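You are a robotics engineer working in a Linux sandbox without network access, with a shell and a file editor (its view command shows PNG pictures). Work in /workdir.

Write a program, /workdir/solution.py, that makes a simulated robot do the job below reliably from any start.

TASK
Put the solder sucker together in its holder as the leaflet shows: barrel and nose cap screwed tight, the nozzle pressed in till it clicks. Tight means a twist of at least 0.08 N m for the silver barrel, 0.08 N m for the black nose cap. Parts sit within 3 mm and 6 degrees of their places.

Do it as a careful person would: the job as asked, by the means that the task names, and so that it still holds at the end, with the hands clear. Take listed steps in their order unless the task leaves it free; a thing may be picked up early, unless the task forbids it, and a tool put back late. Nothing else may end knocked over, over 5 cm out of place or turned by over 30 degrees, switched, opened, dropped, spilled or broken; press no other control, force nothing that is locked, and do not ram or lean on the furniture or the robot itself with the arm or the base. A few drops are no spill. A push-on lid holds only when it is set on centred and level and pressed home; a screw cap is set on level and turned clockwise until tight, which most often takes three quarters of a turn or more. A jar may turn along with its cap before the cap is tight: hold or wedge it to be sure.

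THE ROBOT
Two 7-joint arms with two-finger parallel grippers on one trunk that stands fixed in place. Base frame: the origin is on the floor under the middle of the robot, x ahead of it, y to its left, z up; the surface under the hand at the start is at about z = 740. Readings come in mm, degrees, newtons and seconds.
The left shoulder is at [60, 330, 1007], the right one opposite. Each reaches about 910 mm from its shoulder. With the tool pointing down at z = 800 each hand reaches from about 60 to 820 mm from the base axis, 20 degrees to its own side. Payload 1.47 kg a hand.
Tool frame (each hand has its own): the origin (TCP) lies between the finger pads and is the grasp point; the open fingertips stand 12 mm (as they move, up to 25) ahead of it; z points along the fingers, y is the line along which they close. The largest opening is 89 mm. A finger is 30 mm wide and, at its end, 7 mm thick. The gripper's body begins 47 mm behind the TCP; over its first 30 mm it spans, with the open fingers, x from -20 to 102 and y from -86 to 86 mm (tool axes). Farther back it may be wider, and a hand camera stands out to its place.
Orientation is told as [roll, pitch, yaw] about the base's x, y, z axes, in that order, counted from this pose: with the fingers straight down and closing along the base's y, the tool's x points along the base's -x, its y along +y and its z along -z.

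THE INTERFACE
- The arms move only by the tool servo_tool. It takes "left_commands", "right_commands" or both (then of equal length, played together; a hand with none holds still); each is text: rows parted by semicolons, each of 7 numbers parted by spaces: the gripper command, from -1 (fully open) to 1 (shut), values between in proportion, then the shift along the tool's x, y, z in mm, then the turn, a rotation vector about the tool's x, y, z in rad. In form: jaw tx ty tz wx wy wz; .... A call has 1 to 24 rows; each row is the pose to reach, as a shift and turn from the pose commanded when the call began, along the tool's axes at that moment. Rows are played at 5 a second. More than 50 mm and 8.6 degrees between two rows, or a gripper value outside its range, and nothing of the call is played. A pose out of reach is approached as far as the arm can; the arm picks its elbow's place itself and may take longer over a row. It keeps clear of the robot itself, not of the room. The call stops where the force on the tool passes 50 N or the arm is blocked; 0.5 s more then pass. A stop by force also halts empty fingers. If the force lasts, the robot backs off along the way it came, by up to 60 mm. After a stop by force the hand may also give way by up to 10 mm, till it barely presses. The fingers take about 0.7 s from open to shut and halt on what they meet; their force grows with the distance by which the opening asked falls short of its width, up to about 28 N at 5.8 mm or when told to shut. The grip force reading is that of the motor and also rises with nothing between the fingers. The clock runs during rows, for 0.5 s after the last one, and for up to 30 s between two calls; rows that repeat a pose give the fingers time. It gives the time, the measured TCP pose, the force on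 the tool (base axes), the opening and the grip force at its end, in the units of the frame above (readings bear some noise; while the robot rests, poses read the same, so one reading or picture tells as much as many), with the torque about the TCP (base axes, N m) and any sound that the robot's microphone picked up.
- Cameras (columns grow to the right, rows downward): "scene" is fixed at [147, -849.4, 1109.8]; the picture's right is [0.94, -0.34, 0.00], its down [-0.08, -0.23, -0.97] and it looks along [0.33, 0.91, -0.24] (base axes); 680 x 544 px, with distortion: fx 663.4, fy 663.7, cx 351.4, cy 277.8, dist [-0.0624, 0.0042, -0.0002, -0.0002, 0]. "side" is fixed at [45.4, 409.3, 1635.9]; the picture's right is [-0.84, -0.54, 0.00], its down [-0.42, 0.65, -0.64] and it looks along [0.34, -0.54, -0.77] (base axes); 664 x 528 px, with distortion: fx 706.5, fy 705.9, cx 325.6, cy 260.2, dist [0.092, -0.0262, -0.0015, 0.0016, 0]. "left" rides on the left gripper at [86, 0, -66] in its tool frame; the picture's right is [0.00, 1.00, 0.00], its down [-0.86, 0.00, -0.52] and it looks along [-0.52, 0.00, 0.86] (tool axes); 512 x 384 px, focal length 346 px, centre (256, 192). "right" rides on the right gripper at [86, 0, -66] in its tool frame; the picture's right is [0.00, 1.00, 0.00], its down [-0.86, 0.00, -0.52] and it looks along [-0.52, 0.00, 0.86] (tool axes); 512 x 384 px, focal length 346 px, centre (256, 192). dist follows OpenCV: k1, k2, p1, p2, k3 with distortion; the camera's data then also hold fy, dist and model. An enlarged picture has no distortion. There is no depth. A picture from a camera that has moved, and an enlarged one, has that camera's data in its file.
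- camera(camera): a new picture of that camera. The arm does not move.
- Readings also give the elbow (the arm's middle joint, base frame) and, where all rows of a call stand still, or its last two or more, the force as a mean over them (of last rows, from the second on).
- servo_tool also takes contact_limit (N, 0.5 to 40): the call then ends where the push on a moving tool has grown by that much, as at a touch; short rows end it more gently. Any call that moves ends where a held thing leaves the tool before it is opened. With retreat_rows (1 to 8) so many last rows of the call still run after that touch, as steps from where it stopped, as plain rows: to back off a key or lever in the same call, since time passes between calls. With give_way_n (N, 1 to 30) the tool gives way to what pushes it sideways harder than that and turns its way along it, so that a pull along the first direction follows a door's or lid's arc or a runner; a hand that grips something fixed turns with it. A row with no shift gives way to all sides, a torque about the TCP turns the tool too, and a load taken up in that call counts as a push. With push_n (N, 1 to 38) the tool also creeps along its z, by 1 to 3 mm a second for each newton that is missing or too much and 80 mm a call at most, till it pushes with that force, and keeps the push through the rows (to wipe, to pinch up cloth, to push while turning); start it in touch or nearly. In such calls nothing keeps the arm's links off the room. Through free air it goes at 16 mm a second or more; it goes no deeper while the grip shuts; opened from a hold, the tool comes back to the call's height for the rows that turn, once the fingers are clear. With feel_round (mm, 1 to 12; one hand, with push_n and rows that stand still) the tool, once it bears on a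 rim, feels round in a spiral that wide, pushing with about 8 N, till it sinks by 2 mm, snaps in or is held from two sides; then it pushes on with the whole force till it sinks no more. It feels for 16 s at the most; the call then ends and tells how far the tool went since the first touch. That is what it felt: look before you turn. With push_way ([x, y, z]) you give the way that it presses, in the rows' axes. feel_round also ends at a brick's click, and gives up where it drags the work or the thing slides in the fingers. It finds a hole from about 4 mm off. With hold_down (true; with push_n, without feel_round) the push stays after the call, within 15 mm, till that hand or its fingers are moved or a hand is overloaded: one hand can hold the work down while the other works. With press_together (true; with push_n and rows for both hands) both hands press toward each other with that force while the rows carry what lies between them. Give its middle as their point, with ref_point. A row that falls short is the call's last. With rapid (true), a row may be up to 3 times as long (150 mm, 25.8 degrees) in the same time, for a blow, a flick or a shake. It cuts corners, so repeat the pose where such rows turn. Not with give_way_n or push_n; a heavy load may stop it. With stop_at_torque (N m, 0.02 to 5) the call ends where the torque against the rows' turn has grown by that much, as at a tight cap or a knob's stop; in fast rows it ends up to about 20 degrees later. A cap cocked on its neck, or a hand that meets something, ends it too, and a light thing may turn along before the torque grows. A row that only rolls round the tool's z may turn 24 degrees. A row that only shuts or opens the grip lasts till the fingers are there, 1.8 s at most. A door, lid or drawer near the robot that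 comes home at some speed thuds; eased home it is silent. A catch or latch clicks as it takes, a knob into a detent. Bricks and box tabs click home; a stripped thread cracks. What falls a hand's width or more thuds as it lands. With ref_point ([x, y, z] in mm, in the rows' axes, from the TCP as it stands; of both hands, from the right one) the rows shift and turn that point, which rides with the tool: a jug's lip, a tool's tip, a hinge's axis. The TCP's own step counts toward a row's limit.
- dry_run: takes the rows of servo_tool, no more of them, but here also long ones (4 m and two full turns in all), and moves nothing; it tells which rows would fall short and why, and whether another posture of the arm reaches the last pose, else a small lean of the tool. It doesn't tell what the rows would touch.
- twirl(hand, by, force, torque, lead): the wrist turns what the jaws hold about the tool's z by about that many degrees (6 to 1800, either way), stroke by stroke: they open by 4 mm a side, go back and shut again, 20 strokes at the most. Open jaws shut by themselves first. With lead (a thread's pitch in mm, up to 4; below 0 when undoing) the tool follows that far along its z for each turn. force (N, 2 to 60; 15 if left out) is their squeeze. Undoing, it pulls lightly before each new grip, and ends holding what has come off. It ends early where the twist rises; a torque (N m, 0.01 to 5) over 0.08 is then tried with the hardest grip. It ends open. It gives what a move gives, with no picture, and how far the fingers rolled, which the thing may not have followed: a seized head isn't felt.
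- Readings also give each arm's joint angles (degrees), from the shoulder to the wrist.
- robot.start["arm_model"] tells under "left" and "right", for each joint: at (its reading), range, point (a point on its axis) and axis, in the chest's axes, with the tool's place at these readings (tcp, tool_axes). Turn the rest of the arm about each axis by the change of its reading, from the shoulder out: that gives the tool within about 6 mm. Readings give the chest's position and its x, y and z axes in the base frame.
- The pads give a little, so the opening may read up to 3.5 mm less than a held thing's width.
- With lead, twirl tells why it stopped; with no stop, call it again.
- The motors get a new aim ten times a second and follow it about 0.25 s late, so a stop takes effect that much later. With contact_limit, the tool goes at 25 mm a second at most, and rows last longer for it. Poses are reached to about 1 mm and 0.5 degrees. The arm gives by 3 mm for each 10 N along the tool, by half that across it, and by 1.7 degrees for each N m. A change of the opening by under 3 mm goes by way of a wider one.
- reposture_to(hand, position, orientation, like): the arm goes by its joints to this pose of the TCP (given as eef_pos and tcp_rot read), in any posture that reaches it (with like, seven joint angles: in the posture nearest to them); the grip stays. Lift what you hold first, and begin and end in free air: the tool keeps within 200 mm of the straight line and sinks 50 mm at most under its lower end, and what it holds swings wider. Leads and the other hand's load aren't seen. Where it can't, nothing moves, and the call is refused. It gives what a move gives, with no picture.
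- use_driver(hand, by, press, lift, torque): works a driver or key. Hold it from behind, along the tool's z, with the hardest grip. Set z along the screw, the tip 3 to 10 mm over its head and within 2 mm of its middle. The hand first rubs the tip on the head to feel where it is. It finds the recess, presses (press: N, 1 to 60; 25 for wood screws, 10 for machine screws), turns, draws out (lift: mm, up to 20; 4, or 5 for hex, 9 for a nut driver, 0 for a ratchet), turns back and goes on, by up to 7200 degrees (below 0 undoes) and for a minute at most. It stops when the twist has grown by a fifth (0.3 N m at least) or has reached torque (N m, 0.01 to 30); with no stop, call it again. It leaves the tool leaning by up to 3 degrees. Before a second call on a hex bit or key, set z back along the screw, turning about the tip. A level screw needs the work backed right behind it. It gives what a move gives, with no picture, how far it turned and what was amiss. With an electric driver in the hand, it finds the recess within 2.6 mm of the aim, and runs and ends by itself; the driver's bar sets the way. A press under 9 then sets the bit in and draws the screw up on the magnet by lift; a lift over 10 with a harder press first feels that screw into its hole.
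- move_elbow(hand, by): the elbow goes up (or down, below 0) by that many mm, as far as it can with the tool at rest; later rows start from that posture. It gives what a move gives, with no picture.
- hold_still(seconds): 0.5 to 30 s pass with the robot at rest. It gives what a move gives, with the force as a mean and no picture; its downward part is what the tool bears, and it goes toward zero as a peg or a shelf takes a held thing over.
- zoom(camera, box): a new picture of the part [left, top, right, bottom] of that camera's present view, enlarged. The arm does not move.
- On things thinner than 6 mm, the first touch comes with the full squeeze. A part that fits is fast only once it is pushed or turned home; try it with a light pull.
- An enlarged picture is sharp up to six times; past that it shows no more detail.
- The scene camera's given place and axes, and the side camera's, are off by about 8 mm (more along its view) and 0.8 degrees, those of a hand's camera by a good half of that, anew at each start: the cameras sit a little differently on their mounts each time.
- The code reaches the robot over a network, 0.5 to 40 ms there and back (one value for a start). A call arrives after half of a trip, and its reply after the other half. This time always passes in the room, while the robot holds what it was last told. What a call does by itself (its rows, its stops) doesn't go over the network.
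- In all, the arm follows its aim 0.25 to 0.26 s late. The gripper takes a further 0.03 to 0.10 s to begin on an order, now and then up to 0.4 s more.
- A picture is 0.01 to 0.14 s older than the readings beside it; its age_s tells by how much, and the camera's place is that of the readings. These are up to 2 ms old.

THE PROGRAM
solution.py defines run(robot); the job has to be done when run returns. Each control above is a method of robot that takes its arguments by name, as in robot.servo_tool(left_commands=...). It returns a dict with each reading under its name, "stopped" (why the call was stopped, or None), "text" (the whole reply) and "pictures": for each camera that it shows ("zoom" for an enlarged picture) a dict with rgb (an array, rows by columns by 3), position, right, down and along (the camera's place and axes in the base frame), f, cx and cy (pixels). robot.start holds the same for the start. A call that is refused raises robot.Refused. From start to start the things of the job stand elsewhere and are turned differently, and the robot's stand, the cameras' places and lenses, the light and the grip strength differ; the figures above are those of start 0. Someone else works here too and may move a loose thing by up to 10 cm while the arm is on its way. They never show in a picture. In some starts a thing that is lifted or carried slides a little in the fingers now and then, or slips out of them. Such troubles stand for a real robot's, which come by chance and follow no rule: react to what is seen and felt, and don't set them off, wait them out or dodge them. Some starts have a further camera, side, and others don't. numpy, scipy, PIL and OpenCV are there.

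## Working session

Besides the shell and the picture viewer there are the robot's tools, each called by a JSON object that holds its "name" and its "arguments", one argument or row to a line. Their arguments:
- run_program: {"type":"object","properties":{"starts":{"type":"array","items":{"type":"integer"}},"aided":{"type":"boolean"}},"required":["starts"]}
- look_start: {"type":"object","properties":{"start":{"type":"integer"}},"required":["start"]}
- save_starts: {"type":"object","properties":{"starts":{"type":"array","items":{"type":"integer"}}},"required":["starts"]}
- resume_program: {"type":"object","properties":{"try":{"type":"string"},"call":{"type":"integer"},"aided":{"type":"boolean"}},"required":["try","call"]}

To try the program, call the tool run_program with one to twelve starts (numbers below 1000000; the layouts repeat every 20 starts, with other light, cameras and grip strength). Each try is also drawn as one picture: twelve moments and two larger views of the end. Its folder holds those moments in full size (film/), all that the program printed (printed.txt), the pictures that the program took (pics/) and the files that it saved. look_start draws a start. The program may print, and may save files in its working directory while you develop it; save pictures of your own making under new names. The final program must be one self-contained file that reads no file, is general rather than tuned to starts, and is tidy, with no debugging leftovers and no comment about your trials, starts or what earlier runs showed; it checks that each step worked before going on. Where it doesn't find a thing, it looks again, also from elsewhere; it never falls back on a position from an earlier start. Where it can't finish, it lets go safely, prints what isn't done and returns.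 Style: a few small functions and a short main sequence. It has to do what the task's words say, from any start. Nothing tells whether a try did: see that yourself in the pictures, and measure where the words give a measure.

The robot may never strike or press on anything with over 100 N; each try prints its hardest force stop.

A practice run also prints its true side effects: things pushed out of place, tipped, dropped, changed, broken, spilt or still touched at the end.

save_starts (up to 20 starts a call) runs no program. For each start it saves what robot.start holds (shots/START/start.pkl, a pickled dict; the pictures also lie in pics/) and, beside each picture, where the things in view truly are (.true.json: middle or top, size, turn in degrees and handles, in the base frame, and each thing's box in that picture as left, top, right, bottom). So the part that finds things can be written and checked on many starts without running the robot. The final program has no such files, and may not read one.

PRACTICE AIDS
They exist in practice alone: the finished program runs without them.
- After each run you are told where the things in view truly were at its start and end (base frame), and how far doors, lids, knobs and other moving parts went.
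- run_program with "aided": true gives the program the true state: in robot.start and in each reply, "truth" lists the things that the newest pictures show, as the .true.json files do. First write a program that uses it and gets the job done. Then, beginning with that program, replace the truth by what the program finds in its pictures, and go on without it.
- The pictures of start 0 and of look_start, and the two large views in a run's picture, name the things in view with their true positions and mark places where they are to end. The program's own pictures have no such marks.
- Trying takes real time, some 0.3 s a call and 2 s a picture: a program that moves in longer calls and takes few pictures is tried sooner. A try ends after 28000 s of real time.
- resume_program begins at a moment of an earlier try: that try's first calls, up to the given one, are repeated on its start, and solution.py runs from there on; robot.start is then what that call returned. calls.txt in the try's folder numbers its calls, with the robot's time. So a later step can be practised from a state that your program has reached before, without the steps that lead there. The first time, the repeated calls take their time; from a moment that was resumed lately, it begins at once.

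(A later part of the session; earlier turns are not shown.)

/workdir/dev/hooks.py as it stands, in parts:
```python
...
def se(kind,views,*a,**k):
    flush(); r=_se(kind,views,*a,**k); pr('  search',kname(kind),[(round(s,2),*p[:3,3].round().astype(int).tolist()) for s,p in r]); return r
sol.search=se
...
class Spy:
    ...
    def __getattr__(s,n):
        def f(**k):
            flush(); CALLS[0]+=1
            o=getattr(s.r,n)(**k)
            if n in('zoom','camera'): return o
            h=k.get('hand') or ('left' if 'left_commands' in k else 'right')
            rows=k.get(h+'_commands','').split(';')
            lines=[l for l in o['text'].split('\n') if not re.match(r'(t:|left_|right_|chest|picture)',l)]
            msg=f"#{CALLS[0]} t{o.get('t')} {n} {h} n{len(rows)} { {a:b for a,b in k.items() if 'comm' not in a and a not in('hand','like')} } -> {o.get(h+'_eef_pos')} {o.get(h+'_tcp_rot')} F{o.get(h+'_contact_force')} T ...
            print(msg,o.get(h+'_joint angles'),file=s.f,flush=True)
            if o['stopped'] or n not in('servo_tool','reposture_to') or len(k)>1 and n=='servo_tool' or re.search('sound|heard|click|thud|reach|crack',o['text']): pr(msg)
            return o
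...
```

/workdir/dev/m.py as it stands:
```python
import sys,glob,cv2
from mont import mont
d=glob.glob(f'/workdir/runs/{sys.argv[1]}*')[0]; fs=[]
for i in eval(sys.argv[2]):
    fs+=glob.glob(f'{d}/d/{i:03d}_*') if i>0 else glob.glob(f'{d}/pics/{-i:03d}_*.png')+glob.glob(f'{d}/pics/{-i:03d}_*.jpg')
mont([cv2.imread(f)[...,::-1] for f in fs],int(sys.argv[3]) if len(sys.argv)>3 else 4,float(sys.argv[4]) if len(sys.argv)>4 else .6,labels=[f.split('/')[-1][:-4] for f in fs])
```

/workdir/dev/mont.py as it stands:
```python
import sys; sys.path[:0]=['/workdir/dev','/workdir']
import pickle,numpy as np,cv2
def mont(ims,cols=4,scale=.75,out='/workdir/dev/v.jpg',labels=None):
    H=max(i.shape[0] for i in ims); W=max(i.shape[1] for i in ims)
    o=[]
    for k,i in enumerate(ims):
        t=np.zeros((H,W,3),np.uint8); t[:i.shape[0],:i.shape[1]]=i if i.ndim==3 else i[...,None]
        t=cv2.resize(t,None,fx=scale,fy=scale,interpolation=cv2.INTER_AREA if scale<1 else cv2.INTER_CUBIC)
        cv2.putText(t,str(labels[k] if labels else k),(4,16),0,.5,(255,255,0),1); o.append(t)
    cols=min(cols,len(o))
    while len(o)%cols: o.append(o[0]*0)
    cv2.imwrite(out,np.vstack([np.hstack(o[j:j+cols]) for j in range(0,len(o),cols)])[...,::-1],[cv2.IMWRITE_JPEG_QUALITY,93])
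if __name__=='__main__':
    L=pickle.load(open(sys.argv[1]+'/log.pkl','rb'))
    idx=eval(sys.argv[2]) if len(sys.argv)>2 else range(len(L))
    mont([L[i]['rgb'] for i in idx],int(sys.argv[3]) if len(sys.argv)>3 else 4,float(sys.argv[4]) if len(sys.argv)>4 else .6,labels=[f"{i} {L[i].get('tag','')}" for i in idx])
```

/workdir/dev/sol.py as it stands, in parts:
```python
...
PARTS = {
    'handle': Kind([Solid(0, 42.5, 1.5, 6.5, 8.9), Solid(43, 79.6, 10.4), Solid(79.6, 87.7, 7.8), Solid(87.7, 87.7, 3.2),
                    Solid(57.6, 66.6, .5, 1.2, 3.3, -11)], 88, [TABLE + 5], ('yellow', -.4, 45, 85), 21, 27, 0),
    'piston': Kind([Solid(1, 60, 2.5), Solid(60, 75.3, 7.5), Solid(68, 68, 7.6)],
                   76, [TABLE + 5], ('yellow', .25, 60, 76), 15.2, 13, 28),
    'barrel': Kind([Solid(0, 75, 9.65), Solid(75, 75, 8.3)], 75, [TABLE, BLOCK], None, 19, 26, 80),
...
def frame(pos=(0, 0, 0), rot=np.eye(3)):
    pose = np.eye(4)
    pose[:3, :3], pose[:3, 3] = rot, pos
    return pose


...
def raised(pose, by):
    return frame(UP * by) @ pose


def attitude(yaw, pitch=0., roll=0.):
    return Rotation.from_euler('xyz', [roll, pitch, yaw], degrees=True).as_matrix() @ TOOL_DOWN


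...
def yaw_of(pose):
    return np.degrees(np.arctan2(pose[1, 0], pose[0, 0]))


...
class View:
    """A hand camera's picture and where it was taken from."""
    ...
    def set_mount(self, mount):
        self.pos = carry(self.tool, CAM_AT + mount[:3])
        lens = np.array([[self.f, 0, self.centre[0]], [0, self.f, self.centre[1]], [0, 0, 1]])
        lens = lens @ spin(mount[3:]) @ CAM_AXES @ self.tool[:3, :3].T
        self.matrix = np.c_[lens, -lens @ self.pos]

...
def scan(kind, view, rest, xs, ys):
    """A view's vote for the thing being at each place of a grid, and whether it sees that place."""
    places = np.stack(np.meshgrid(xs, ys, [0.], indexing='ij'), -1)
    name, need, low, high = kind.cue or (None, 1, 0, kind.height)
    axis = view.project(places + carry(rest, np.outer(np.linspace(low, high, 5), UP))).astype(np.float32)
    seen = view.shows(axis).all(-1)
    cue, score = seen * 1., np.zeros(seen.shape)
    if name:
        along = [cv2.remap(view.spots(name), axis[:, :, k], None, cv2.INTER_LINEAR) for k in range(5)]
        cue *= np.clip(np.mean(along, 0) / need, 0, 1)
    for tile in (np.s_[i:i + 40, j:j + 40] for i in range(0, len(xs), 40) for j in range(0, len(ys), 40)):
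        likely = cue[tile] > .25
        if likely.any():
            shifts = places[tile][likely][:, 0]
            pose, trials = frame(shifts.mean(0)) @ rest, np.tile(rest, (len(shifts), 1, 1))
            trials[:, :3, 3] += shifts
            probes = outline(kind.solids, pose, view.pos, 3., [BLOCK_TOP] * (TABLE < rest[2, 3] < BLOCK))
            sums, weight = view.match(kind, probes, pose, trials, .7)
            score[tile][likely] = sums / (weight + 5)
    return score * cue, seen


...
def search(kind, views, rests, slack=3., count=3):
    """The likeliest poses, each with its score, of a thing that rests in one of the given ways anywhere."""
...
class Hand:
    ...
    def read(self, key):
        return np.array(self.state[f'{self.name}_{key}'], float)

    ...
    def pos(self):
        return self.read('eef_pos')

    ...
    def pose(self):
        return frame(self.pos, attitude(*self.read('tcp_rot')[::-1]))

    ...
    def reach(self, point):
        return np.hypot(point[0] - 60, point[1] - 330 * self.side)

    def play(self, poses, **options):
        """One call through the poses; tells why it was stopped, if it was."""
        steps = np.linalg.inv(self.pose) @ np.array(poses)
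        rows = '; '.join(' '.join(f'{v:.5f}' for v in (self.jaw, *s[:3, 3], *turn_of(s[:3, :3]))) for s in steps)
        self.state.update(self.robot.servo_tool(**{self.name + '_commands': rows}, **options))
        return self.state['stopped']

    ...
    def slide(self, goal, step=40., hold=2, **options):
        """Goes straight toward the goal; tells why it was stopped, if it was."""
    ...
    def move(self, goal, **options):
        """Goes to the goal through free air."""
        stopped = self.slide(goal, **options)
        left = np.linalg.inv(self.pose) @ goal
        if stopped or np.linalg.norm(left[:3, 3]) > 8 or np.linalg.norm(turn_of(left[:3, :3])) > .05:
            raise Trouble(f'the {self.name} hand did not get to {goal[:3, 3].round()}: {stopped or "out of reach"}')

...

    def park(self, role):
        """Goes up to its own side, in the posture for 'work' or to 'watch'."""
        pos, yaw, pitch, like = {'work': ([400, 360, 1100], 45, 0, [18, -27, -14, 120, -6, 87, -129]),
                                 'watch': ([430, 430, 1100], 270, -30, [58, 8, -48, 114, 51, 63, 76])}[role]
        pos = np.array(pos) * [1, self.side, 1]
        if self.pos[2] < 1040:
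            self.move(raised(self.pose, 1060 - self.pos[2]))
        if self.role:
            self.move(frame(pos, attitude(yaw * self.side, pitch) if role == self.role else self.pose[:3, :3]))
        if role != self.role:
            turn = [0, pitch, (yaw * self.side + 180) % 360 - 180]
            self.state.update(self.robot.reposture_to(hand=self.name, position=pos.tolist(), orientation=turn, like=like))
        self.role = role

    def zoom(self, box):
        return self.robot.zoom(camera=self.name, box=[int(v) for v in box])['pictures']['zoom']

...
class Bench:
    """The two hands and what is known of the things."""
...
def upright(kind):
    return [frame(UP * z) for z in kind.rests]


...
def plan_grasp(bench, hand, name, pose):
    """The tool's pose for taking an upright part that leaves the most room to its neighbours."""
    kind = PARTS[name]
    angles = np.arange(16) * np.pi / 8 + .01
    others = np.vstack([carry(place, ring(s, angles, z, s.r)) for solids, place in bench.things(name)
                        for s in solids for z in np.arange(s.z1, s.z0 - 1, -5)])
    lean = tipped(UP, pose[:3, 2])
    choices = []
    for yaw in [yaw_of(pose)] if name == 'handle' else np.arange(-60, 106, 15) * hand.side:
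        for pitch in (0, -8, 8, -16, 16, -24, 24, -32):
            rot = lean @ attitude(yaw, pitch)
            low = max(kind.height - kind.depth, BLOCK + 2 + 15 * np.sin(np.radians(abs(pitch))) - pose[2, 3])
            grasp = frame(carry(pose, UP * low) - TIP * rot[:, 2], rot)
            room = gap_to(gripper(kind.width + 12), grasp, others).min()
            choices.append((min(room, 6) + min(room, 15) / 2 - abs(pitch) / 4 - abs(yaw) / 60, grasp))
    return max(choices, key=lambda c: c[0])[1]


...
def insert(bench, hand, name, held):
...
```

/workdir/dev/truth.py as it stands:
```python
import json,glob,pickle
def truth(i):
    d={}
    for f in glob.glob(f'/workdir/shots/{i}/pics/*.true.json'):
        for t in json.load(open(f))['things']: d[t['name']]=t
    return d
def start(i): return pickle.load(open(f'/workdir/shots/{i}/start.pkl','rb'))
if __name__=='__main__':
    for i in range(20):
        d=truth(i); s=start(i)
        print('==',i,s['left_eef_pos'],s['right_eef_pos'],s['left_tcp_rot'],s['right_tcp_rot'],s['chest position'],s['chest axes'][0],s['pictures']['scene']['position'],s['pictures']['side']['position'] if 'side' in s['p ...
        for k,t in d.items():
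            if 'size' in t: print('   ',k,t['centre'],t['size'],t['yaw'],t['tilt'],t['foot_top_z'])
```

```bash
cd /workdir/dev && sed -i 's/\[BLOCK_TOP\] \* (TABLE < rest\[2, 3\] < BLOCK)/[BLOCK_TOP] * bool(TABLE < rest[2, 3] < BLOCK)/' sol.py && cut -c1-220 ../runs/009_start0/c.txt; head -8 ../runs/009_start0/calls.txt | cut -c1-150; cat > t6.py <<'E'
import sys,pickle,time
from sol import *
import core
def conv(v,mount):
    n=View.__new__(View); n.__dict__.update(v.__dict__); n.tool=frame(v.tcp,v.tool); n.fields={}; n.set_mount(mount); return n
def load(s,cal=True):
    L=pickle.load(open(f'/workdir/runs/006_start{s}/log.pkl','rb')); T=L.pop()
    for l in L:
        bad=(s,l['hand']) in((31,'right'),(36,'left'),(38,'right'))
        l['view']=conv(l['view'],T['mounts'][l['hand']]*(cal and not bad))
    return L,T['truth']
S=(20,21,25,29,30,31,32,35,36,37,38,39)
if __name__=='__main__':
  for s in S:
    L,T=load(s,False); V=[l['view'] for l in L[:4]]; t=time.time()
    f=search(PARTS['nozzle'],V,upright(PARTS['nozzle']),8,4)
    print(s,[(round(a,2),round(np.linalg.norm(p[:2,3]-T['nozzle'][:2]))) for a,p in f],round(time.time()-t,1))
E
python t6.py
```

```text
#1 t1.4 servo_tool left n4 {} -> [440.8, 229.3, 1006.2] [0.0, 0.0, 0.0] F[0.7, 0.7, 0.4] T[0.02, 0.01, -0.01] gap 88.6 0.1 left joints allow a turn about the tool's z of: [60.0, -340.0] [77.1, -28.6, -52.5, 125.8, -23.3,
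#2 t2.7 servo_tool left n4 {} -> [441.2, 229.5, 1061.6] [0.0, 0.0, 0.0] F[0.4, 0.3, 0.0] T[-0.01, 0.01, 0.0] gap 88.6 0.1 left joints allow a turn about the tool's z of: [70.0, -340.0] [76.9, -28.5, -49.2, 117.5, -21.3, 
#3 t4.6 reposture_to left n1 {'position': [400, 360, 1100], 'orientation': [0, 0, 45]} -> [399.7, 360.1, 1099.9] [-0.1, 0.1, 45.1] F[0.2, -0.2, 0.2] T[-0.02, 0.0, 0.0] gap 88.6 0.1  [17.5, -27.7, -16.8, 120.0, -7.6, 86.7
#4 t5.9 servo_tool right n4 {} -> [429.8, -171.6, 1005.2] [0.0, 0.0, 0.0] F[0.3, 0.0, 0.5] T[0.0, -0.01, 0.0] gap 88.8 0.2 right joints allow a turn about the tool's z of: [330.0, -70.0] [82.5, -24.4, -51.2, 124.7, -19.8
#5 t7.2 servo_tool right n4 {} -> [430.4, -170.5, 1059.6] [0.0, 0.0, 0.1] F[-0.3, -0.1, -0.9] T[0.0, -0.01, 0.02] gap 88.8 0.0 right joints allow a turn about the tool's z of: [330.0, -80.0] [82.3, -24.4, -48.3, 116.4, -
#6 t9.2 reposture_to right n1 {'position': [400, -360, 1100], 'orientation': [0, 0, -45]} -> [399.6, -360.3, 1099.9] [0.2, -0.1, -45.1] F[0.3, -0.1, 0.8] T[0.0, 0.0, 0.02] gap 88.8 0.0  [17.2, -27.8, -16.6, 120.2, -7.6, 
#7 t11.7 servo_tool left n10 {} -> [483.6, 146.8, 1098.0] [0.1, 29.1, 0.1] F[-0.3, 1.1, 0.0] T[-0.01, -0.02, -0.05] gap 88.6 0.0 left joints allow a turn about the tool's z of: [10.0, -360.0] [26.6, 24.8, -13.0, 62.4, 13
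#8 t14.2 servo_tool right n10 {} -> [480.9, -112.7, 1098.6] [0.2, 29.3, 0.1] F[0.6, 0.0, -0.1] T[-0.02, 0.02, -0.02] gap 88.8 0.1 right joints allow a turn about the tool's z of: [360.0, -20.0] [27.3, 27.5, -10.2, 58.2, 
#21 t16.4 servo_tool left n6 {} -> [522.8, 147.8, 1130.3] [0.0, 3.0, -0.2] F[0.5, -0.5, 0.7] T[0.01, -0.04, -0.02] gap 88.6 0.1 left joints allow a turn about the tool's z of: [10.0, -340.0] [31.9, 8.6, -12.5, 79.3, 2.9,
#22 t18.1 servo_tool right n6 {} -> [522.7, -111.2, 1131.7] [-0.3, 3.2, -0.1] F[0.2, -0.4, -0.4] T[-0.01, 0.0, -0.01] gap 88.8 0.1 right joints allow a turn about the tool's z of: [340.0, -20.0] [33.4, 12.1, -10.4, 74.4,
#35 t21.0 servo_tool left n9 {} -> [396.8, 360.3, 1100.4] [0.1, 0.1, 45.1] F[-0.6, 0.3, -0.1] T[0.02, 0.01, 0.02] gap 88.6 0.1 left joints allow a turn about the tool's z of: [110.0, -360.0] [20.9, -28.5, -19.1, 120.1, -
#36 t23.3 servo_tool right n9 {} -> [402.6, -360.9, 1098.8] [0.0, 0.1, -44.8] F[0.1, 0.4, -0.3] T[-0.04, 0.01, 0.01] gap 88.8 0.1 right joints allow a turn about the tool's z of: [360.0, -110.0] [21.8, -27.6, -20.1, 119.
1 1.4 s servo_tool
2 2.7 s servo_tool
3 4.6 s reposture_to
4 5.9 s servo_tool
5 7.2 s servo_tool
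6 9.2 s reposture_to
7 11.7 s servo_tool
8 14.2 s servo_tool
20 [(np.float64(0.17), 5), (np.float64(0.12), 143), (np.float64(0.11), 305), (np.float64(0.11), 202)] 5.0
21 [(np.float64(0.19), 1), (np.float64(0.11), 122), (np.float64(0.1), 152), (np.float64(0.1), 139)] 3.5
25 [(np.float64(0.15), 4), (np.float64(0.1), 207), (np.float64(0.1), 176), (np.float64(0.1), 305)] 3.4
29 [(np.float64(0.13), 145), (np.float64(0.12), 13), (np.float64(0.1), 172), (np.float64(0.09), 443)] 3.7
30 [(np.float64(0.16), 7), (np.float64(0.09), 109), (np.float64(0.09), 327), (np.float64(0.09), 127)] 4.2
31 [(np.float64(0.18), 2), (np.float64(0.16), 140), (np.float64(0.11), 127), (np.float64(0.11), 158)] 3.8
32 [(np.float64(0.2), 3), (np.float64(0.11), 180), (np.float64(0.1), 173), (np.float64(0.09), 160)] 3.7
35 [(np.float64(0.24), 2), (np.float64(0.12), 161), (np.float64(0.11), 210), (np.float64(0.09), 207)] 3.7
36 [(np.float64(0.16), 222), (np.float64(0.15), 5), (np.float64(0.1), 56), (np.float64(0.09), 305)] 3.5
37 [(np.float64(0.19), 4), (np.float64(0.1), 83), (np.float64(0.1), 115), (np.float64(0.1), 116)] 3.0
38 [(np.float64(0.14), 5), (np.float64(0.11), 67), (np.float64(0.11), 310), (np.float64(0.1), 178)] 3.1
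39 [(np.float64(0.12), 130), (np.float64(0.12), 4), (np.float64(0.11), 174), (np.float64(0.1), 173)] 3.0
```

```bash
cd /workdir/dev && sed -i "s/(t:|left_|right_|chest|picture)/(t:|left.|right.|chest|picture)/" hooks.py
```

```text
(no output)
```

{"name": "run_program", "arguments": {
  "starts": [4]
}}

```text
start 4: the program ran to its end; ended at 112 s after 77 calls; force stops 0; side effects: none; picture: runs/010_start4/film.png
truly, at the start (base frame, mm): blue sucker handle middle [554.0, 74.0, 789.0], turned -90.0 degrees; brass piston middle [556.0, 164.0, 783.0], turned -90.0 degrees; steel spring middle [594.0, -12.0, 760.0], turned 144.0 degrees; yellow filter middle [430.0, 119.0, 771.0], turned 56.0 degrees; silver barrel middle [313.0, 8.0, 777.0], turned -176.0 degrees; black nose cap middle [513.0, 161.0, 774.0], turned -77.0 degrees; white nozzle middle [442.0, 72.0, 774.0], turned -90.0 degrees; sucker parts block middle [500.0, 120.0, 753.0], turned -90.0 degrees; yellow taped transformer middle [375.0, -340.0, 754.0], turned -84.0 degrees; silver heat sink middle [495.0, -340.0, 750.0], turned -95.0 degrees; leaflet middle [771.0, 83.0, 873.0], turned -89.0 degrees
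truly, at the end (base frame, mm): blue sucker handle middle [554.0, 74.0, 789.0], turned -90.0 degrees; brass piston middle [556.0, 164.0, 783.0], turned -90.0 degrees; steel spring middle [594.0, -12.0, 760.0], turned 144.0 degrees; yellow filter middle [430.0, 119.0, 771.0], turned 56.0 degrees; silver barrel middle [313.0, 8.0, 777.0], turned -176.0 degrees; black nose cap middle [513.0, 161.0, 774.0], turned -77.0 degrees; white nozzle middle [442.0, 72.0, 774.0], turned -90.0 degrees; sucker parts block middle [500.0, 120.0, 753.0], turned -90.0 degrees; leaflet middle [771.0, 83.0, 873.0], turned -89.0 degrees; silver heat sink middle [495.0, -340.0, 750.0], turned -95.0 degrees
truly, parts that move: brown flat box left front ear turns from 90 (shut) to 0 (open) degrees: -0 at the start, -0 to -0 on the way, -0 at the end; brown flat box left side turns from 90 (shut) to 0 (open) degrees: 0 at the start, 0 to 0 on the way, 0 at the end; brown flat box left back ear turns from 90 (shut) to 0 (open) degrees: 0 at the start, 0 to 0 on the way, 0 at the end; brown flat box inner wall turns from 90 (shut) to 0 (open) degrees: 0 at the start, 0 to 0 on the way, 0 at the end; brown flat box back wall turns from 90 (shut) to 0 (open) degrees: -0 at the start, -0 to -0 on the way, -0 at the end; brown flat box left lid wing turns from 90 (shut) to 0 (open) degrees: 0 at the start, 0 to 0 on the way, 0 at the end
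EXC Trouble('the right hand did not get to [556.  75. 886.]: out of reach')
```

```bash
cd /workdir && cut -c1-330 runs/010_start4/o.txt
```

```text
  search nozzle [(np.float64(0.14), 442, 72, 760), (np.float64(0.11), 478, -12, 760), (np.float64(0.11), 467, -57, 760), (np.float64(0.1), 701, -123, 760)]
  calib left [441.5  72.  788. ] [442.07  71.94 787.61] [-11.27  -2.51  10.69]
  calib right [442.07  71.94 787.61] [441.96  71.9  788.4 ] [ 3.14 -3.88 -0.03]
  search holder [(np.float64(0.36), 485, -50, 740), (np.float64(0.12), 556, 147, 740), (np.float64(0.11), 428, 147, 740)]
  fit holder 0.38 foot [484.57 -50.38 740.44] axis [0. 0.] yaw -0.9 | moved [-0.43 -0.88  0.44] top [-0.43 -0.88  0.44] pics [1, 2, 3]
  search handle [(np.float64(0.24), 556, 75, 745), (np.float64(0.03), 383, -300, 745), (np.float64(0.02), 695, -2, 745)]
  search piston [(np.float64(0.27), 554, 164, 745), (np.float64(0.11), 430, 128, 745), (np.float64(0.1), 431, 98, 745)]
  search barrel [(np.float64(0.38), 314, 9, 740), (np.float64(0.19), 498, 124, 766), (np.float64(0.17), 317, 6, 766)]
  search spring [(np.float64(0.16), 593, -10, 740), (np.float64(0.1), 712, 165, 766), (np.float64(0.08), 592, -8, 766)]
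  search filter [(np.float64(0.33), 430, 120, 766), (np.float64(0.13), 428, 116, 740), (np.float64(0.13), 430, 134, 740)]
  search cap [(np.float64(0.41), 512, 162, 766), (np.float64(0.19), 516, 165, 740), (np.float64(0.16), 432, 116, 766)]
  search nozzle [(np.float64(0.19), 442, 72, 760), (np.float64(0.1), 712, -123, 760), (np.float64(0.09), 472, -51, 760)]
#77 t112.1 servo_tool right n17 {} -> [553.2, 67.1, 887.9] [0.1, -0.1, -66.3] F[0.0, -0.1, -1.6] T[0.05, 0.05, 0.01] gap 88.8 0.1 
Traceback (most recent call last):
  File "/workdir/dev/hooks.py", line 63, in run
    try: (main or sol.run)(Spy(robot))
         ~~~~~~~~~~~~~~~~~^^^^^^^^^^^^
  File "/workdir/dev/sol.py", line 645, in run
    hand, held = pick(bench, name)
                 ~~~~^^^^^^^^^^^^^
  File "/workdir/dev/sol.py", line 564, in pick
    pose = inspect(bench, hand, name, pose)
  File "/workdir/dev/sol.py", line 543, in inspect
    hand.move(frame([*middle[:2], bench.clear_height() + TIP], attitude(yaw + turn)))
    ~~~~~~~~~^^^^^^^^^^^^^^^^^^^^^^^^^^^^^^^^^^^^^^^^^^^^^^^^^^^^^^^^^^^^^^^^^^^^^^^^
  File "/workdir/dev/sol.py", line 352, in move
    raise Trouble(f'the {self.name} hand did not get to {goal[:3, 3].round()}: {stopped or "out of reach"}')
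sol.Trouble: the right hand did not get to [556.  75. 886.]: out of reach

real 79 calls 77
```

```bash
cd /workdir && cut -c1-250 runs/010_start4/c.txt | sed 's/ F\[.*gap [0-9. ]*/ /; s/.... joints allow a turn about the tool.s z of://' | awk '{print}' | tail -42 | cut -c1-170; grep -n "" dev/sol.py | wc -l; python - <<'E'
import sys; sys.path.insert(0,'dev')
from truth import *
m=start(0)['arm_model']; print(m['right']['range'],m['left']['range'])
E
```

```text
#1 t1.4 servo_tool left n4 {} -> [403.5, 227.0, 1031.9] [0.0, 0.0, 0.0] [37.0, -24.6, -16.9, 129.0, -7.2, 74.8, -156.5]
#2 t2.5 servo_tool left n3 {} -> [402.4, 229.1, 1060.7] [0.0, 0.0, 0.0] [37.1, -25.0, -16.5, 124.6, -7.0, 79.6, -156.7]
#3 t3.7 reposture_to left n1 {'position': [400, 360, 1100], 'orientation': [0, 0, 45]} -> [399.5, 360.2, 1099.8] [0.1, -0.1, 45.1] [17.1, -27.6, -16.4, 120.0, -7.6, 86.7,
#4 t5.0 servo_tool right n4 {} -> [376.5, -108.2, 1091.3] [0.0, 0.0, 0.0] [49.7, -18.1, -12.1, 114.5, -3.8, 83.3, -141.4]
#5 t7.1 reposture_to right n1 {'position': [400, -360, 1100], 'orientation': [0, 0, -45]} -> [400.2, -359.0, 1099.8] [0.0, 0.0, -45.0] [17.2, -27.5, -16.4, 119.9, -7.5, 8
#6 t9.6 servo_tool left n10 {} -> [482.9, 165.0, 1100.5] [0.1, 29.2, -0.1] [25.8, 23.5, -13.9, 63.9, 12.9, 121.6, -164.4]
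#7 t12.8 servo_tool right n10 {} -> [483.0, -96.4, 1100.8] [0.1, 29.1, -0.1] [27.4, 30.0, -8.8, 53.9, 16.2, 123.4, -155.5]
#20 t14.9 servo_tool left n6 {} -> [521.8, 166.5, 1129.2] [0.0, 3.0, 0.1] [30.9, 6.9, -13.1, 81.6, 2.4, 94.6, -162.0]
#21 t16.6 servo_tool right n6 {} -> [522.6, -94.3, 1130.0] [0.2, 3.3, 0.1] [33.8, 13.6, -9.5, 72.6, 3.8, 96.9, -155.1]
#34 t19.2 servo_tool left n9 {} -> [398.5, 357.7, 1102.0] [-0.2, 0.2, 44.7] [20.9, -28.2, -19.0, 119.6, -8.6, 87.3, -130.8]
#35 t22.5 servo_tool right n10 {} -> [400.9, -359.5, 1099.5] [0.0, -0.5, -44.9] [21.9, -28.4, -19.7, 120.2, -9.6, 86.5, -130.2]
#36 t29.9 servo_tool left n11 {} -> [444.4, 72.7, 914.1] [0.1, 0.1, 0.1] [39.7, 2.2, -5.9, 123.5, 0.3, 54.5, -146.3]
#38 t31.2 servo_tool left n4 {} -> [425.5, 20.8, 878.8] [0.1, 0.1, 0.2] [42.7, 8.0, -2.5, 122.6, 0.5, 49.5, -140.0]
#40 t32.8 servo_tool left n5 {} -> [440.5, 130.0, 884.6] [0.0, 0.0, 0.0] [35.2, -1.2, -7.5, 132.8, -0.1, 48.4, -152.1]
#42 t35.6 servo_tool left n11 {} -> [434.0, 73.0, 967.9] [-0.4, -0.1, 59.9] [36.3, -3.2, -1.8, 120.5, -0.2, 62.3, -85.4]
#44 t38.6 servo_tool left n12 {} -> [423.4, 101.9, 891.2] [0.4, 19.8, 120.1] [32.0, -10.6, -2.4, 147.7, 21.4, 27.5, -48.0]
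#46 t40.7 servo_tool left n8 {} -> [464.7, 33.0, 880.7] [-0.2, -15.0, 120.3] [38.0, 21.8, 0.7, 101.2, -6.1, 71.1, -18.3]
#48 t43.5 servo_tool left n11 {} -> [442.1, 72.1, 877.6] [0.2, 0.0, 179.7] [38.2, 4.9, -4.3, 126.8, 0.7, 48.2, 33.2]
#50 t45.5 servo_tool left n7 {} -> [441.7, 72.8, 1059.9] [0.2, 0.0, 179.7] [37.2, -3.8, -3.1, 106.0, -0.1, 77.8, 33.7]
#51 t50.4 servo_tool left n22 {} -> [399.8, 358.7, 1100.6] [-0.1, -0.1, 45.3] [46.5, -35.1, -35.7, 119.2, -19.6, 90.3, -118.8]
#52 t53.7 servo_tool right n14 {} -> [439.4, 72.7, 919.3] [0.1, 0.2, -0.2] [43.8, 18.3, 3.1, 101.4, -0.8, 60.4, -132.5]
#54 t55.1 servo_tool right n4 {} -> [435.3, 21.6, 881.0] [-0.1, -0.2, 0.1] [40.9, 13.9, 2.4, 114.4, -1.0, 51.7, -136.2]
#56 t56.6 servo_tool right n5 {} -> [456.7, 128.3, 876.5] [0.1, 0.2, 0.0] [47.1, 31.1, 2.5, 89.5, -1.2, 59.5, -130.2]
#58 t59.4 servo_tool right n11 {} -> [442.7, 75.6, 957.9] [0.2, 0.0, -60.0] [51.4, 17.2, -5.4, 96.7, 1.7, 66.1, -74.4]
#60 t62.4 servo_tool right n12 {} -> [424.7, 42.0, 885.0] [-0.4, 20.0, -120.0] [52.3, 5.5, -7.5, 131.9, 15.4, 24.1, -28.1]
#62 t64.5 servo_tool right n8 {} -> [464.7, 110.7, 879.6] [0.5, -15.0, -120.1] [56.5, 43.8, -12.5, 67.2, 4.6, 84.3, -14.7]
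#64 t67.3 servo_tool right n11 {} -> [442.0, 72.1, 878.4] [-0.2, -0.4, -180.0] [65.7, 22.8, -21.9, 104.0, 10.6, 55.4, 39.2]
#66 t69.3 servo_tool right n7 {} -> [441.9, 72.7, 1060.7] [0.0, -0.3, 180.0] [67.3, 17.2, -25.8, 81.5, 7.7, 83.2, 41.6]
#67 t74.2 servo_tool right n22 {} -> [398.4, -360.5, 1099.8] [0.2, -0.1, -45.4] [65.1, -45.6, -44.1, 118.4, -30.1, 96.5, -107.6]
#68 t79.9 servo_tool right n12 {} -> [484.1, -49.1, 884.1] [0.0, 0.0, 0.0] [153.0, -29.1, -112.2, 113.9, -32.0, 58.6, -124.0]
#70 t83.2 servo_tool right n14 {} -> [483.6, -49.2, 884.7] [-0.3, 0.0, -79.8] [159.0, -23.3, -120.4, 114.4, -24.1, 56.0, -49.6]
#72 t86.6 servo_tool right n14 {} -> [484.8, -48.8, 884.6] [-0.1, 0.0, -160.0] [158.2, -24.0, -119.3, 114.3, -25.2, 56.0, 31.3]
#74 t102.9 servo_tool left n4 {} -> [429.6, 430.3, 1099.5] [-0.1, -0.1, 45.3] [46.7, -30.0, -46.1, 112.7, -21.1, 89.0, -129.6]
#75 t107.5 reposture_to left n1 {'position': [430, 430, 1100], 'orientation': [0, -30, -90]} -> [429.8, 430.7, 1099.8] [0.0, -30.0, -90.0] [19.4, -12.8, -45.1, 107.1, 18.
#76 t108.6 servo_tool right n3 {} -> [483.3, -49.8, 909.5] [-0.1, 0.0, -159.9] [155.6, -21.6, -116.3, 113.1, -22.5, 59.0, 29.5]
#77 t112.1 servo_tool right n17 {} -> [553.2, 67.1, 887.9] [0.1, -0.1, -66.3] [175.3, -72.8, -91.2, 74.9, -73.3, 93.3, -43.2]
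658
[[-175.0, 175.0], [-116.0, 118.0], [-175.0, 175.0], [-3.0, 181.0], [-175.0, 175.0], [-95.0, 178.0], [-175.0, 175.0]] [[-175.0, 175.0], [-116.0, 118.0], [-175.0, 175.0], [-3.0, 181.0], [-175.0, 175.0], [-95.0, 178.0], [-175.0, 175.0]]
```

```bash
cd /workdir && cat > solution.py <<'E'
import sys; sys.path.insert(0,'/workdir/dev')
from sol import *
np.set_printoptions(precision=0,suppress=True,linewidth=250)
def run(robot):
    b=Bench(robot); f=open('o.txt','w')
    def pr(*a): print(*a,file=f,flush=True)
    pr([k for k in robot.start])
    for h in b.hands: h.park('work')
    for h in (b.right,b.left):
      for like in ([-70,25,90,115,-10,85,-130],[-40,25,60,110,-20,85,-130]):
        rng=np.random.default_rng(1)
        h.move(raised(h.pose,1100-h.pos[2]))
        b.state.update(robot.reposture_to(hand=h.name,position=[430,360*h.side,1100],orientation=[0,0,45*h.side],like=like)); pr(h.name,like,h.read('joint angles'),h.read('elbow'))
        for k in range(14):
            while True:
                p=np.array([rng.uniform(260,660),rng.uniform(-230,230),rng.uniform(880,950)]) if k%2 else np.array([480,-80,900.])
                if h.reach(p)<690: break
            bear=np.degrees(np.arctan2(330-h.side*p[1],p[0]-60)); yaw=rng.uniform(15-bear,110) if k%2 else 15
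            try: h.move(frame(p,attitude(yaw*h.side))); ok=''
            except Trouble: ok='FAIL'
            pr('  ',p,round(yaw),h.read('joint angles'),h.read('elbow'),ok)
      h.park('work')
E
```

```text
(no output)
```

{"name": "run_program", "arguments": {
  "starts": [4]
}}

```text
start 4: the program ran to its end; ended at 173 s after 71 calls; force stops 0; side effects: none; picture: runs/011_start4/film.png
truly, at the start (base frame, mm): blue sucker handle middle [554.0, 74.0, 789.0], turned -90.0 degrees; brass piston middle [556.0, 164.0, 783.0], turned -90.0 degrees; steel spring middle [594.0, -12.0, 760.0], turned 144.0 degrees; yellow filter middle [430.0, 119.0, 771.0], turned 56.0 degrees; silver barrel middle [313.0, 8.0, 777.0], turned -176.0 degrees; black nose cap middle [513.0, 161.0, 774.0], turned -77.0 degrees; white nozzle middle [442.0, 72.0, 774.0], turned -90.0 degrees; sucker parts block middle [500.0, 120.0, 753.0], turned -90.0 degrees; yellow taped transformer middle [375.0, -340.0, 754.0], turned -84.0 degrees; silver heat sink middle [495.0, -340.0, 750.0], turned -95.0 degrees; leaflet middle [771.0, 83.0, 873.0], turned -89.0 degrees
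truly, at the end (base frame, mm): blue sucker handle middle [554.0, 74.0, 789.0], turned -90.0 degrees; brass piston middle [556.0, 164.0, 783.0], turned -90.0 degrees; steel spring middle [594.0, -12.0, 760.0], turned 144.0 degrees; yellow filter middle [430.0, 119.0, 771.0], turned 56.0 degrees; silver barrel middle [313.0, 8.0, 777.0], turned -176.0 degrees; black nose cap middle [513.0, 161.0, 774.0], turned -77.0 degrees; white nozzle middle [442.0, 72.0, 774.0], turned -90.0 degrees; yellow taped transformer middle [375.0, -340.0, 754.0], turned -84.0 degrees; silver heat sink middle [495.0, -340.0, 750.0], turned -95.0 degrees; brown flat box left front ear middle [357.0, -426.0, 741.0], turned to -0.0 degrees (shut 90.0, open 0.0); brown flat box left side middle [451.0, -426.0, 741.0], turned to 0.0 degrees (shut 90.0, open 0.0); brown flat box left back ear middle [542.0, -426.0, 741.0], turned to 0.0 degrees (shut 90.0, open 0.0); brown flat box front wall middle [360.0, -540.0, 741.0], turned to -0.0 degrees (shut 90.0, open 0.0); brown flat box middle [451.0, -540.0, 741.0], turned -90.0 degrees; brown flat box wall top middle [334.0, -540.0, 741.0], turned to -0.0 degrees (shut 90.0, open 0.0); brown flat box inner wall middle [308.0, -540.0, 741.0], turned to 0.0 degrees (shut 90.0, open 0.0)
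truly, parts that move: brown flat box left front ear turns from 90 (shut) to 0 (open) degrees: -0 at the start, -0 to -0 on the way, -0 at the end; brown flat box left side turns from 90 (shut) to 0 (open) degrees: 0 at the start, 0 to 0 on the way, 0 at the end; brown flat box left back ear turns from 90 (shut) to 0 (open) degrees: 0 at the start, 0 to 0 on the way, 0 at the end; brown flat box inner wall turns from 90 (shut) to 0 (open) degrees: 0 at the start, 0 to 0 on the way, 0 at the end; brown flat box back wall turns from 90 (shut) to 0 (open) degrees: -0 at the start, -0 to -0 on the way, -0 at the end; brown flat box left lid wing turns from 90 (shut) to 0 (open) degrees: 0 at the start, 0 to 0 on the way, 0 at the end; brown flat box front wall turns from 90 (shut) to 0 (open) degrees: -0 at the start, -0 to -0 on the way, -0 at the end; brown flat box wall top turns from 90 (shut) to 0 (open) degrees: -0 at the start, -0 to -0 on the way, -0 at the end
```

```bash
cd /workdir && cut -c1-400 runs/011_start4/o.txt | sed 's/\. / /g; s/  */ /g'
```

```text
['stopped', 'text', 't', 'left_eef_pos', 'left_tcp_rot', 'left_contact_force', 'left_wrist_torque', 'left_finger_gap', 'left_grasp_force', 'left_joint angles', 'left_elbow', 'right_eef_pos', 'right_tcp_rot', 'right_contact_force', 'right_wrist_torque', 'right_finger_gap', 'right_grasp_force', 'right_joint angles', 'right_elbow', 'chest position', 'chest axes', 'pictures', 'arm_model']
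right [-70, 25, 90, 115, -10, 85, -130] [-107 43 129 113 -32 96 -108.] [ 44 -507 1245.]
 [480 -80 900.] 15 [ -38 26 75 118 -29 59 -113.] [ 204 -376 1264.] 
 [465 207 890.] 102 [ 32 52 38 61 -30 76 -11.] [ 258 -165 1155.] 
 [480 -80 900.] 15 [ -38 25 75 118 -28 58 -114.] [ 196 -374 1264.] 
 [385 -35 938.] 29 [-59 15 106 126 -18 60 -95.] [ 136 -359 1292.] 
 [480 -80 900.] 15 [ -36 23 73 117 -26 58 -115.] [ 195 -370 1271.] 
 [ 480 -217 933.] 59 [-89 17 108 127 -18 59 -91.] [ 112 -398 1295.] 
 [480 -80 900.] 15 [ -35 23 72 118 -27 57 -115.] [ 197 -365 1268.] 
 [392 133 901.] 28 [ 9 35 57 97 -32 66 -77.] [ 245 -258 1230.] 
 [480 -80 900.] 15 [ -35 22 72 118 -25 58 -116.] [ 190 -358 1275.] 
 [314 -45 894.] 4 [ -67 24 117 140 -26 54 -107.] [ 142 -399 1282.] 
 [480 -80 900.] 15 [ -35 20 70 118 -22 57 -118.] [ 184 -356 1277.] 
 [ 560 -101 914.] 108 [-13 24 44 102 -19 62 -35.] [ 216 -332 1258.] 
 [480 -80 900.] 15 [ -34 21 69 118 -23 57 -117.] [ 187 -357 1275.] 
 [ 371 -156 948.] 50 [-96 32 132 140 -26 65 -78.] [ 82 -463 1274.] 
right [-40, 25, 60, 110, -20, 85, -130] [ -27 -22 18 116 7 85 -146.] [ 9 -289 1299.]
 [480 -80 900.] 15 [ -7 10 39 119 -8 53 -128.] [ 153 -309 1286.] 
 [465 207 890.] 102 [ 40 47 23 63 -17 72 -17.] [ 238 -155 1168.] 
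 [480 -80 900.] 15 [ -10 11 42 118 -9 54 -127.] [ 158 -312 1287.] 
 [385 -35 938.] 29 [ -6 -6 47 126 5 58 -113.] [ 68 -291 1301.] 
 [480 -80 900.] 15 [ -9 10 42 119 -8 54 -128.] [ 156 -311 1287.] 
 [ 480 -217 933.] 59 [ -18 -5 32 127 4 57 -109.] [ 88 -313 1308.] 
 [480 -80 900.] 15 [ -8 10 40 119 -8 54 -128.] [ 154 -309 1286.] 
 [392 133 901.] 28 [ 19 28 42 99 -22 62 -83.] [ 212 -240 1243.] 
 [480 -80 900.] 15 [ -11 12 44 118 -10 54 -127.] [ 161 -312 1285.] 
 [314 -45 894.] 4 [ -1 -17 48 141 16 51 -140.] [ 8 -293 1296.] 
 [480 -80 900.] 15 [ -10 11 42 118 -9 54 -128.] [ 159 -311 1288.] 
 [ 560 -101 914.] 108 [ -0 20 28 103 -11 60 -40.] [ 202 -302 1265.] 
 [480 -80 900.] 15 [ -11 11 43 119 -9 54 -127.] [ 156 -311 1288.] 
 [ 371 -156 948.] 50 [ -13 -27 38 140 18 63 -117.] [ -27 -278 1286.] 
left [-70, 25, 90, 115, -10, 85, -130] [-107 43 129 113 -32 96 -108.] [ 48 509 1244.]
 [480 -80 900.] 15 [ 1 39 57 92 -35 68 -99.] [ 269 284 1217.] 
 [465 207 890.] 104 [-37 -5 54 134 5 49 -63.] [ 90 298 1300.] 
 [480 -80 900.] 15 [ 1 40 58 92 -36 69 -99.] [ 268 282 1216.] 
 [385 -35 938.] 25 [-22 18 77 115 -20 62 -92.] [ 176 325 1284.] 
 [480 -80 900.] 15 [ 1 40 58 92 -36 69 -99.] [ 269 282 1211.] 
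 [ 480 -217 933.] 42 [ 35 58 44 44 -36 87 -74.] [ 258 148 1129.] 
 [480 -80 900.] 15 [ 1 40 57 91 -36 69 -99.] [ 266 278 1214.] 
 [392 133 901.] 41 [-83 25 117 139 -27 56 -87.] [ 120 426 1282.] 
 [480 -80 900.] 15 [ 2 40 56 92 -35 68 -99.] [ 269 279 1215.] 
 [314 -45 894.] -1 [ -28 20 87 126 -24 55 -108.] [ 173 332 1282.] 
 [480 -80 900.] 15 [ 2 39 56 92 -34 67 -100.] [ 265 276 1217.] 
 [ 560 -101 914.] 107 [ 21 46 33 65 -24 75 -21.] [ 275 214 1177.] 
 [480 -80 900.] 15 [ 2 39 56 92 -34 68 -100.] [ 265 281 1215.] 
 [645 103 918.] 26 [ -11 43 49 78 -32 74 -115.] [ 289 336 1195.] 
left [-40, 25, 60, 110, -20, 85, -130] [ -26 -22 17 115 6 86 -146.] [ 11 289 1298.]
 [480 -80 900.] 15 [ 11 32 42 93 -24 64 -105.] [ 241 257 1233.] 
 [465 207 890.] 104 [-12 -3 28 134 2 49 -61.] [ 94 314 1302.] 
 [480 -80 900.] 15 [ 9 33 44 92 -25 64 -105.] [ 242 263 1231.] 
 [385 -35 938.] 25 [ -1 9 52 115 -8 60 -101.] [ 138 290 1294.] 
 [480 -80 900.] 15 [ 9 33 45 93 -25 65 -105.] [ 243 262 1232.] 
 [ 480 -217 933.] 42 [ 40 56 33 43 -28 86 -76.] [ 248 136 1133.] 
 [480 -80 900.] 15 [ 10 33 44 93 -24 64 -106.] [ 245 263 1232.] 
 [392 133 901.] 41 [ -15 -16 44 140 14 52 -119.] [ 26 284 1298.] 
 [480 -80 900.] 15 [ 8 34 46 93 -27 65 -104.] [ 248 266 1228.] 
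 [314 -45 894.] -1 [ -9 4 66 127 -5 51 -121.] [ 111 290 1301.] 
 [480 -80 900.] 15 [ 8 35 47 93 -27 65 -104.] [ 250 265 1230.] 
 [ 560 -101 914.] 107 [ 26 45 25 64 -18 75 -23.] [ 265 204 1185.] 
 [480 -80 900.] 15 [ 7 34 47 94 -27 64 -104.] [ 246 270 1230.] 
 [645 103 918.] 26 [ -6 40 40 78 -25 71 -119.] [ 280 319 1208.] 
```

```bash
cd /workdir
cat > dev/wrap.py <<'E'
import sys; sys.path.insert(0,'/workdir/dev')
from hooks import run
E
cp dev/wrap.py solution.py; cd dev; python - <<'E'
s=open('sol.py').read()
a=s.index("    def park(self, role):"); b=s.index("    def zoom(self")
s=s[:a]+'''    def park(self, role):
        """Goes up to its own side, into the posture for 'work' or to 'watch'."""
        pos, yaw, pitch, like = {'work': ([430, 360, 1100], 45, 0, [-100, 35, 120, 113, -25, 92, -115]),
                                 'watch': ([430, 450, 1100], 270, -30, [58, 8, -48, 114, 51, 63, 76])}[role]
        goal = frame(np.array(pos) * [1, self.side, 1], attitude(yaw * self.side, pitch))
        if role == self.role and np.linalg.norm(goal - self.pose) < 5:
            return
        if self.pos[2] < 1040:
            self.slide(raised(self.pose, 1060 - self.pos[2]))
        if self.role:
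            self.slide(goal if role == self.role else frame(goal[:3, 3], self.pose[:3, :3]))
        turn = [0, pitch, (yaw * self.side + 180) % 360 - 180]
        self.state.update(self.robot.reposture_to(hand=self.name, position=goal[:3, 3].tolist(), orientation=turn, like=like))
        self.role = role

'''+s[b:]
s=s.replace('''    def play(self, poses''','''    def least_yaw(self, point):
        """How far the wrist can turn inward over a point."""
        return -np.degrees(np.arctan2(330 - point[1] * self.side, point[0] - 60))

    def play(self, poses''')
s=s.replace('''    for yaw in [yaw_of(pose)] if name == 'handle' else np.arange(-60, 106, 15) * hand.side:
''','''    yaws = yaw_of(pose) * hand.side + np.array([0, 12, 24, 180]) if name == 'handle' else np.arange(-60, 106, 15)
    for yaw in yaws[yaws > hand.least_yaw(pose[:3, 3])] * hand.side:
''').replace("abs(yaw) / 60, grasp","abs(yaw - yaws[0] * hand.side * (name == 'handle')) / 60, grasp")
open('sol.py','w').write(s)
E
sed -i 's/\[(round(s,2),/[(round(float(s),2),/' hooks.py
```

```text
(no output)
```

{"name": "run_program", "arguments": {
  "starts": [4]
}}

```text
start 4: the program ran to its end; ended at 659 s after 387 calls; force stops 0; side effects: none; picture: runs/012_start4/film.png
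truly, at the start (base frame, mm): blue sucker handle middle [554.0, 74.0, 789.0], turned -90.0 degrees; brass piston middle [556.0, 164.0, 783.0], turned -90.0 degrees; steel spring middle [594.0, -12.0, 760.0], turned 144.0 degrees; yellow filter middle [430.0, 119.0, 771.0], turned 56.0 degrees; silver barrel middle [313.0, 8.0, 777.0], turned -176.0 degrees; black nose cap middle [513.0, 161.0, 774.0], turned -77.0 degrees; white nozzle middle [442.0, 72.0, 774.0], turned -90.0 degrees; sucker parts block middle [500.0, 120.0, 753.0], turned -90.0 degrees; yellow taped transformer middle [375.0, -340.0, 754.0], turned -84.0 degrees; silver heat sink middle [495.0, -340.0, 750.0], turned -95.0 degrees; leaflet middle [771.0, 83.0, 873.0], turned -89.0 degrees
truly, at the end (base frame, mm): blue sucker handle middle [483.0, -50.0, 792.0], turned -91.0 degrees; brass piston middle [485.0, -50.0, 814.0], turned -97.0 degrees; steel spring middle [274.0, -48.0, 747.0], turned 124.0 degrees; yellow filter middle [636.0, -67.0, 745.0], turned 57.0 degrees; silver barrel middle [485.0, -50.0, 866.0], turned -177.0 degrees; black nose cap middle [485.0, -50.0, 903.0], turned -78.0 degrees; white nozzle middle [484.0, -50.0, 922.0], turned -90.0 degrees; yellow taped transformer middle [375.0, -340.0, 754.0], turned -84.0 degrees; silver heat sink middle [495.0, -340.0, 750.0], turned -95.0 degrees; brown flat box left side middle [451.0, -426.0, 741.0], turned to 0.0 degrees (shut 90.0, open 0.0); brown flat box left front ear middle [357.0, -426.0, 741.0], turned to -0.0 degrees (shut 90.0, open 0.0); brown flat box left back ear middle [542.0, -426.0, 741.0], turned to 0.0 degrees (shut 90.0, open 0.0); brown flat box middle [451.0, -540.0, 741.0], turned -90.0 degrees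; brown flat box front wall middle [360.0, -540.0, 741.0], turned to -0.0 degrees (shut 90.0, open 0.0); brown flat box wall top middle [334.0, -540.0, 741.0], turned to -0.0 degrees (shut 90.0, open 0.0); brown flat box back wall middle [543.0, -540.0, 741.0], turned to -0.0 degrees (shut 90.0, open 0.0)
truly, parts that move: brown flat box left side turns from 90 (shut) to 0 (open) degrees: 0 at the start, 0 to 0 on the way, 0 at the end; brown flat box left front ear turns from 90 (shut) to 0 (open) degrees: -0 at the start, -0 to -0 on the way, -0 at the end; brown flat box left back ear turns from 90 (shut) to 0 (open) degrees: 0 at the start, 0 to 0 on the way, 0 at the end; brown flat box back wall turns from 90 (shut) to 0 (open) degrees: -0 at the start, -0 to -0 on the way, -0 at the end; brown flat box left lid wing turns from 90 (shut) to 0 (open) degrees: 0 at the start, 0 to 0 on the way, 0 at the end; brown flat box inner wall turns from 90 (shut) to 0 (open) degrees: 0 at the start, 0 to 0 on the way, 0 at the end; brown flat box front wall turns from 90 (shut) to 0 (open) degrees: -0 at the start, -0 to -0 on the way, -0 at the end; brown flat box wall top turns from 90 (shut) to 0 (open) degrees: -0 at the start, -0 to -0 on the way, -0 at the end
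```

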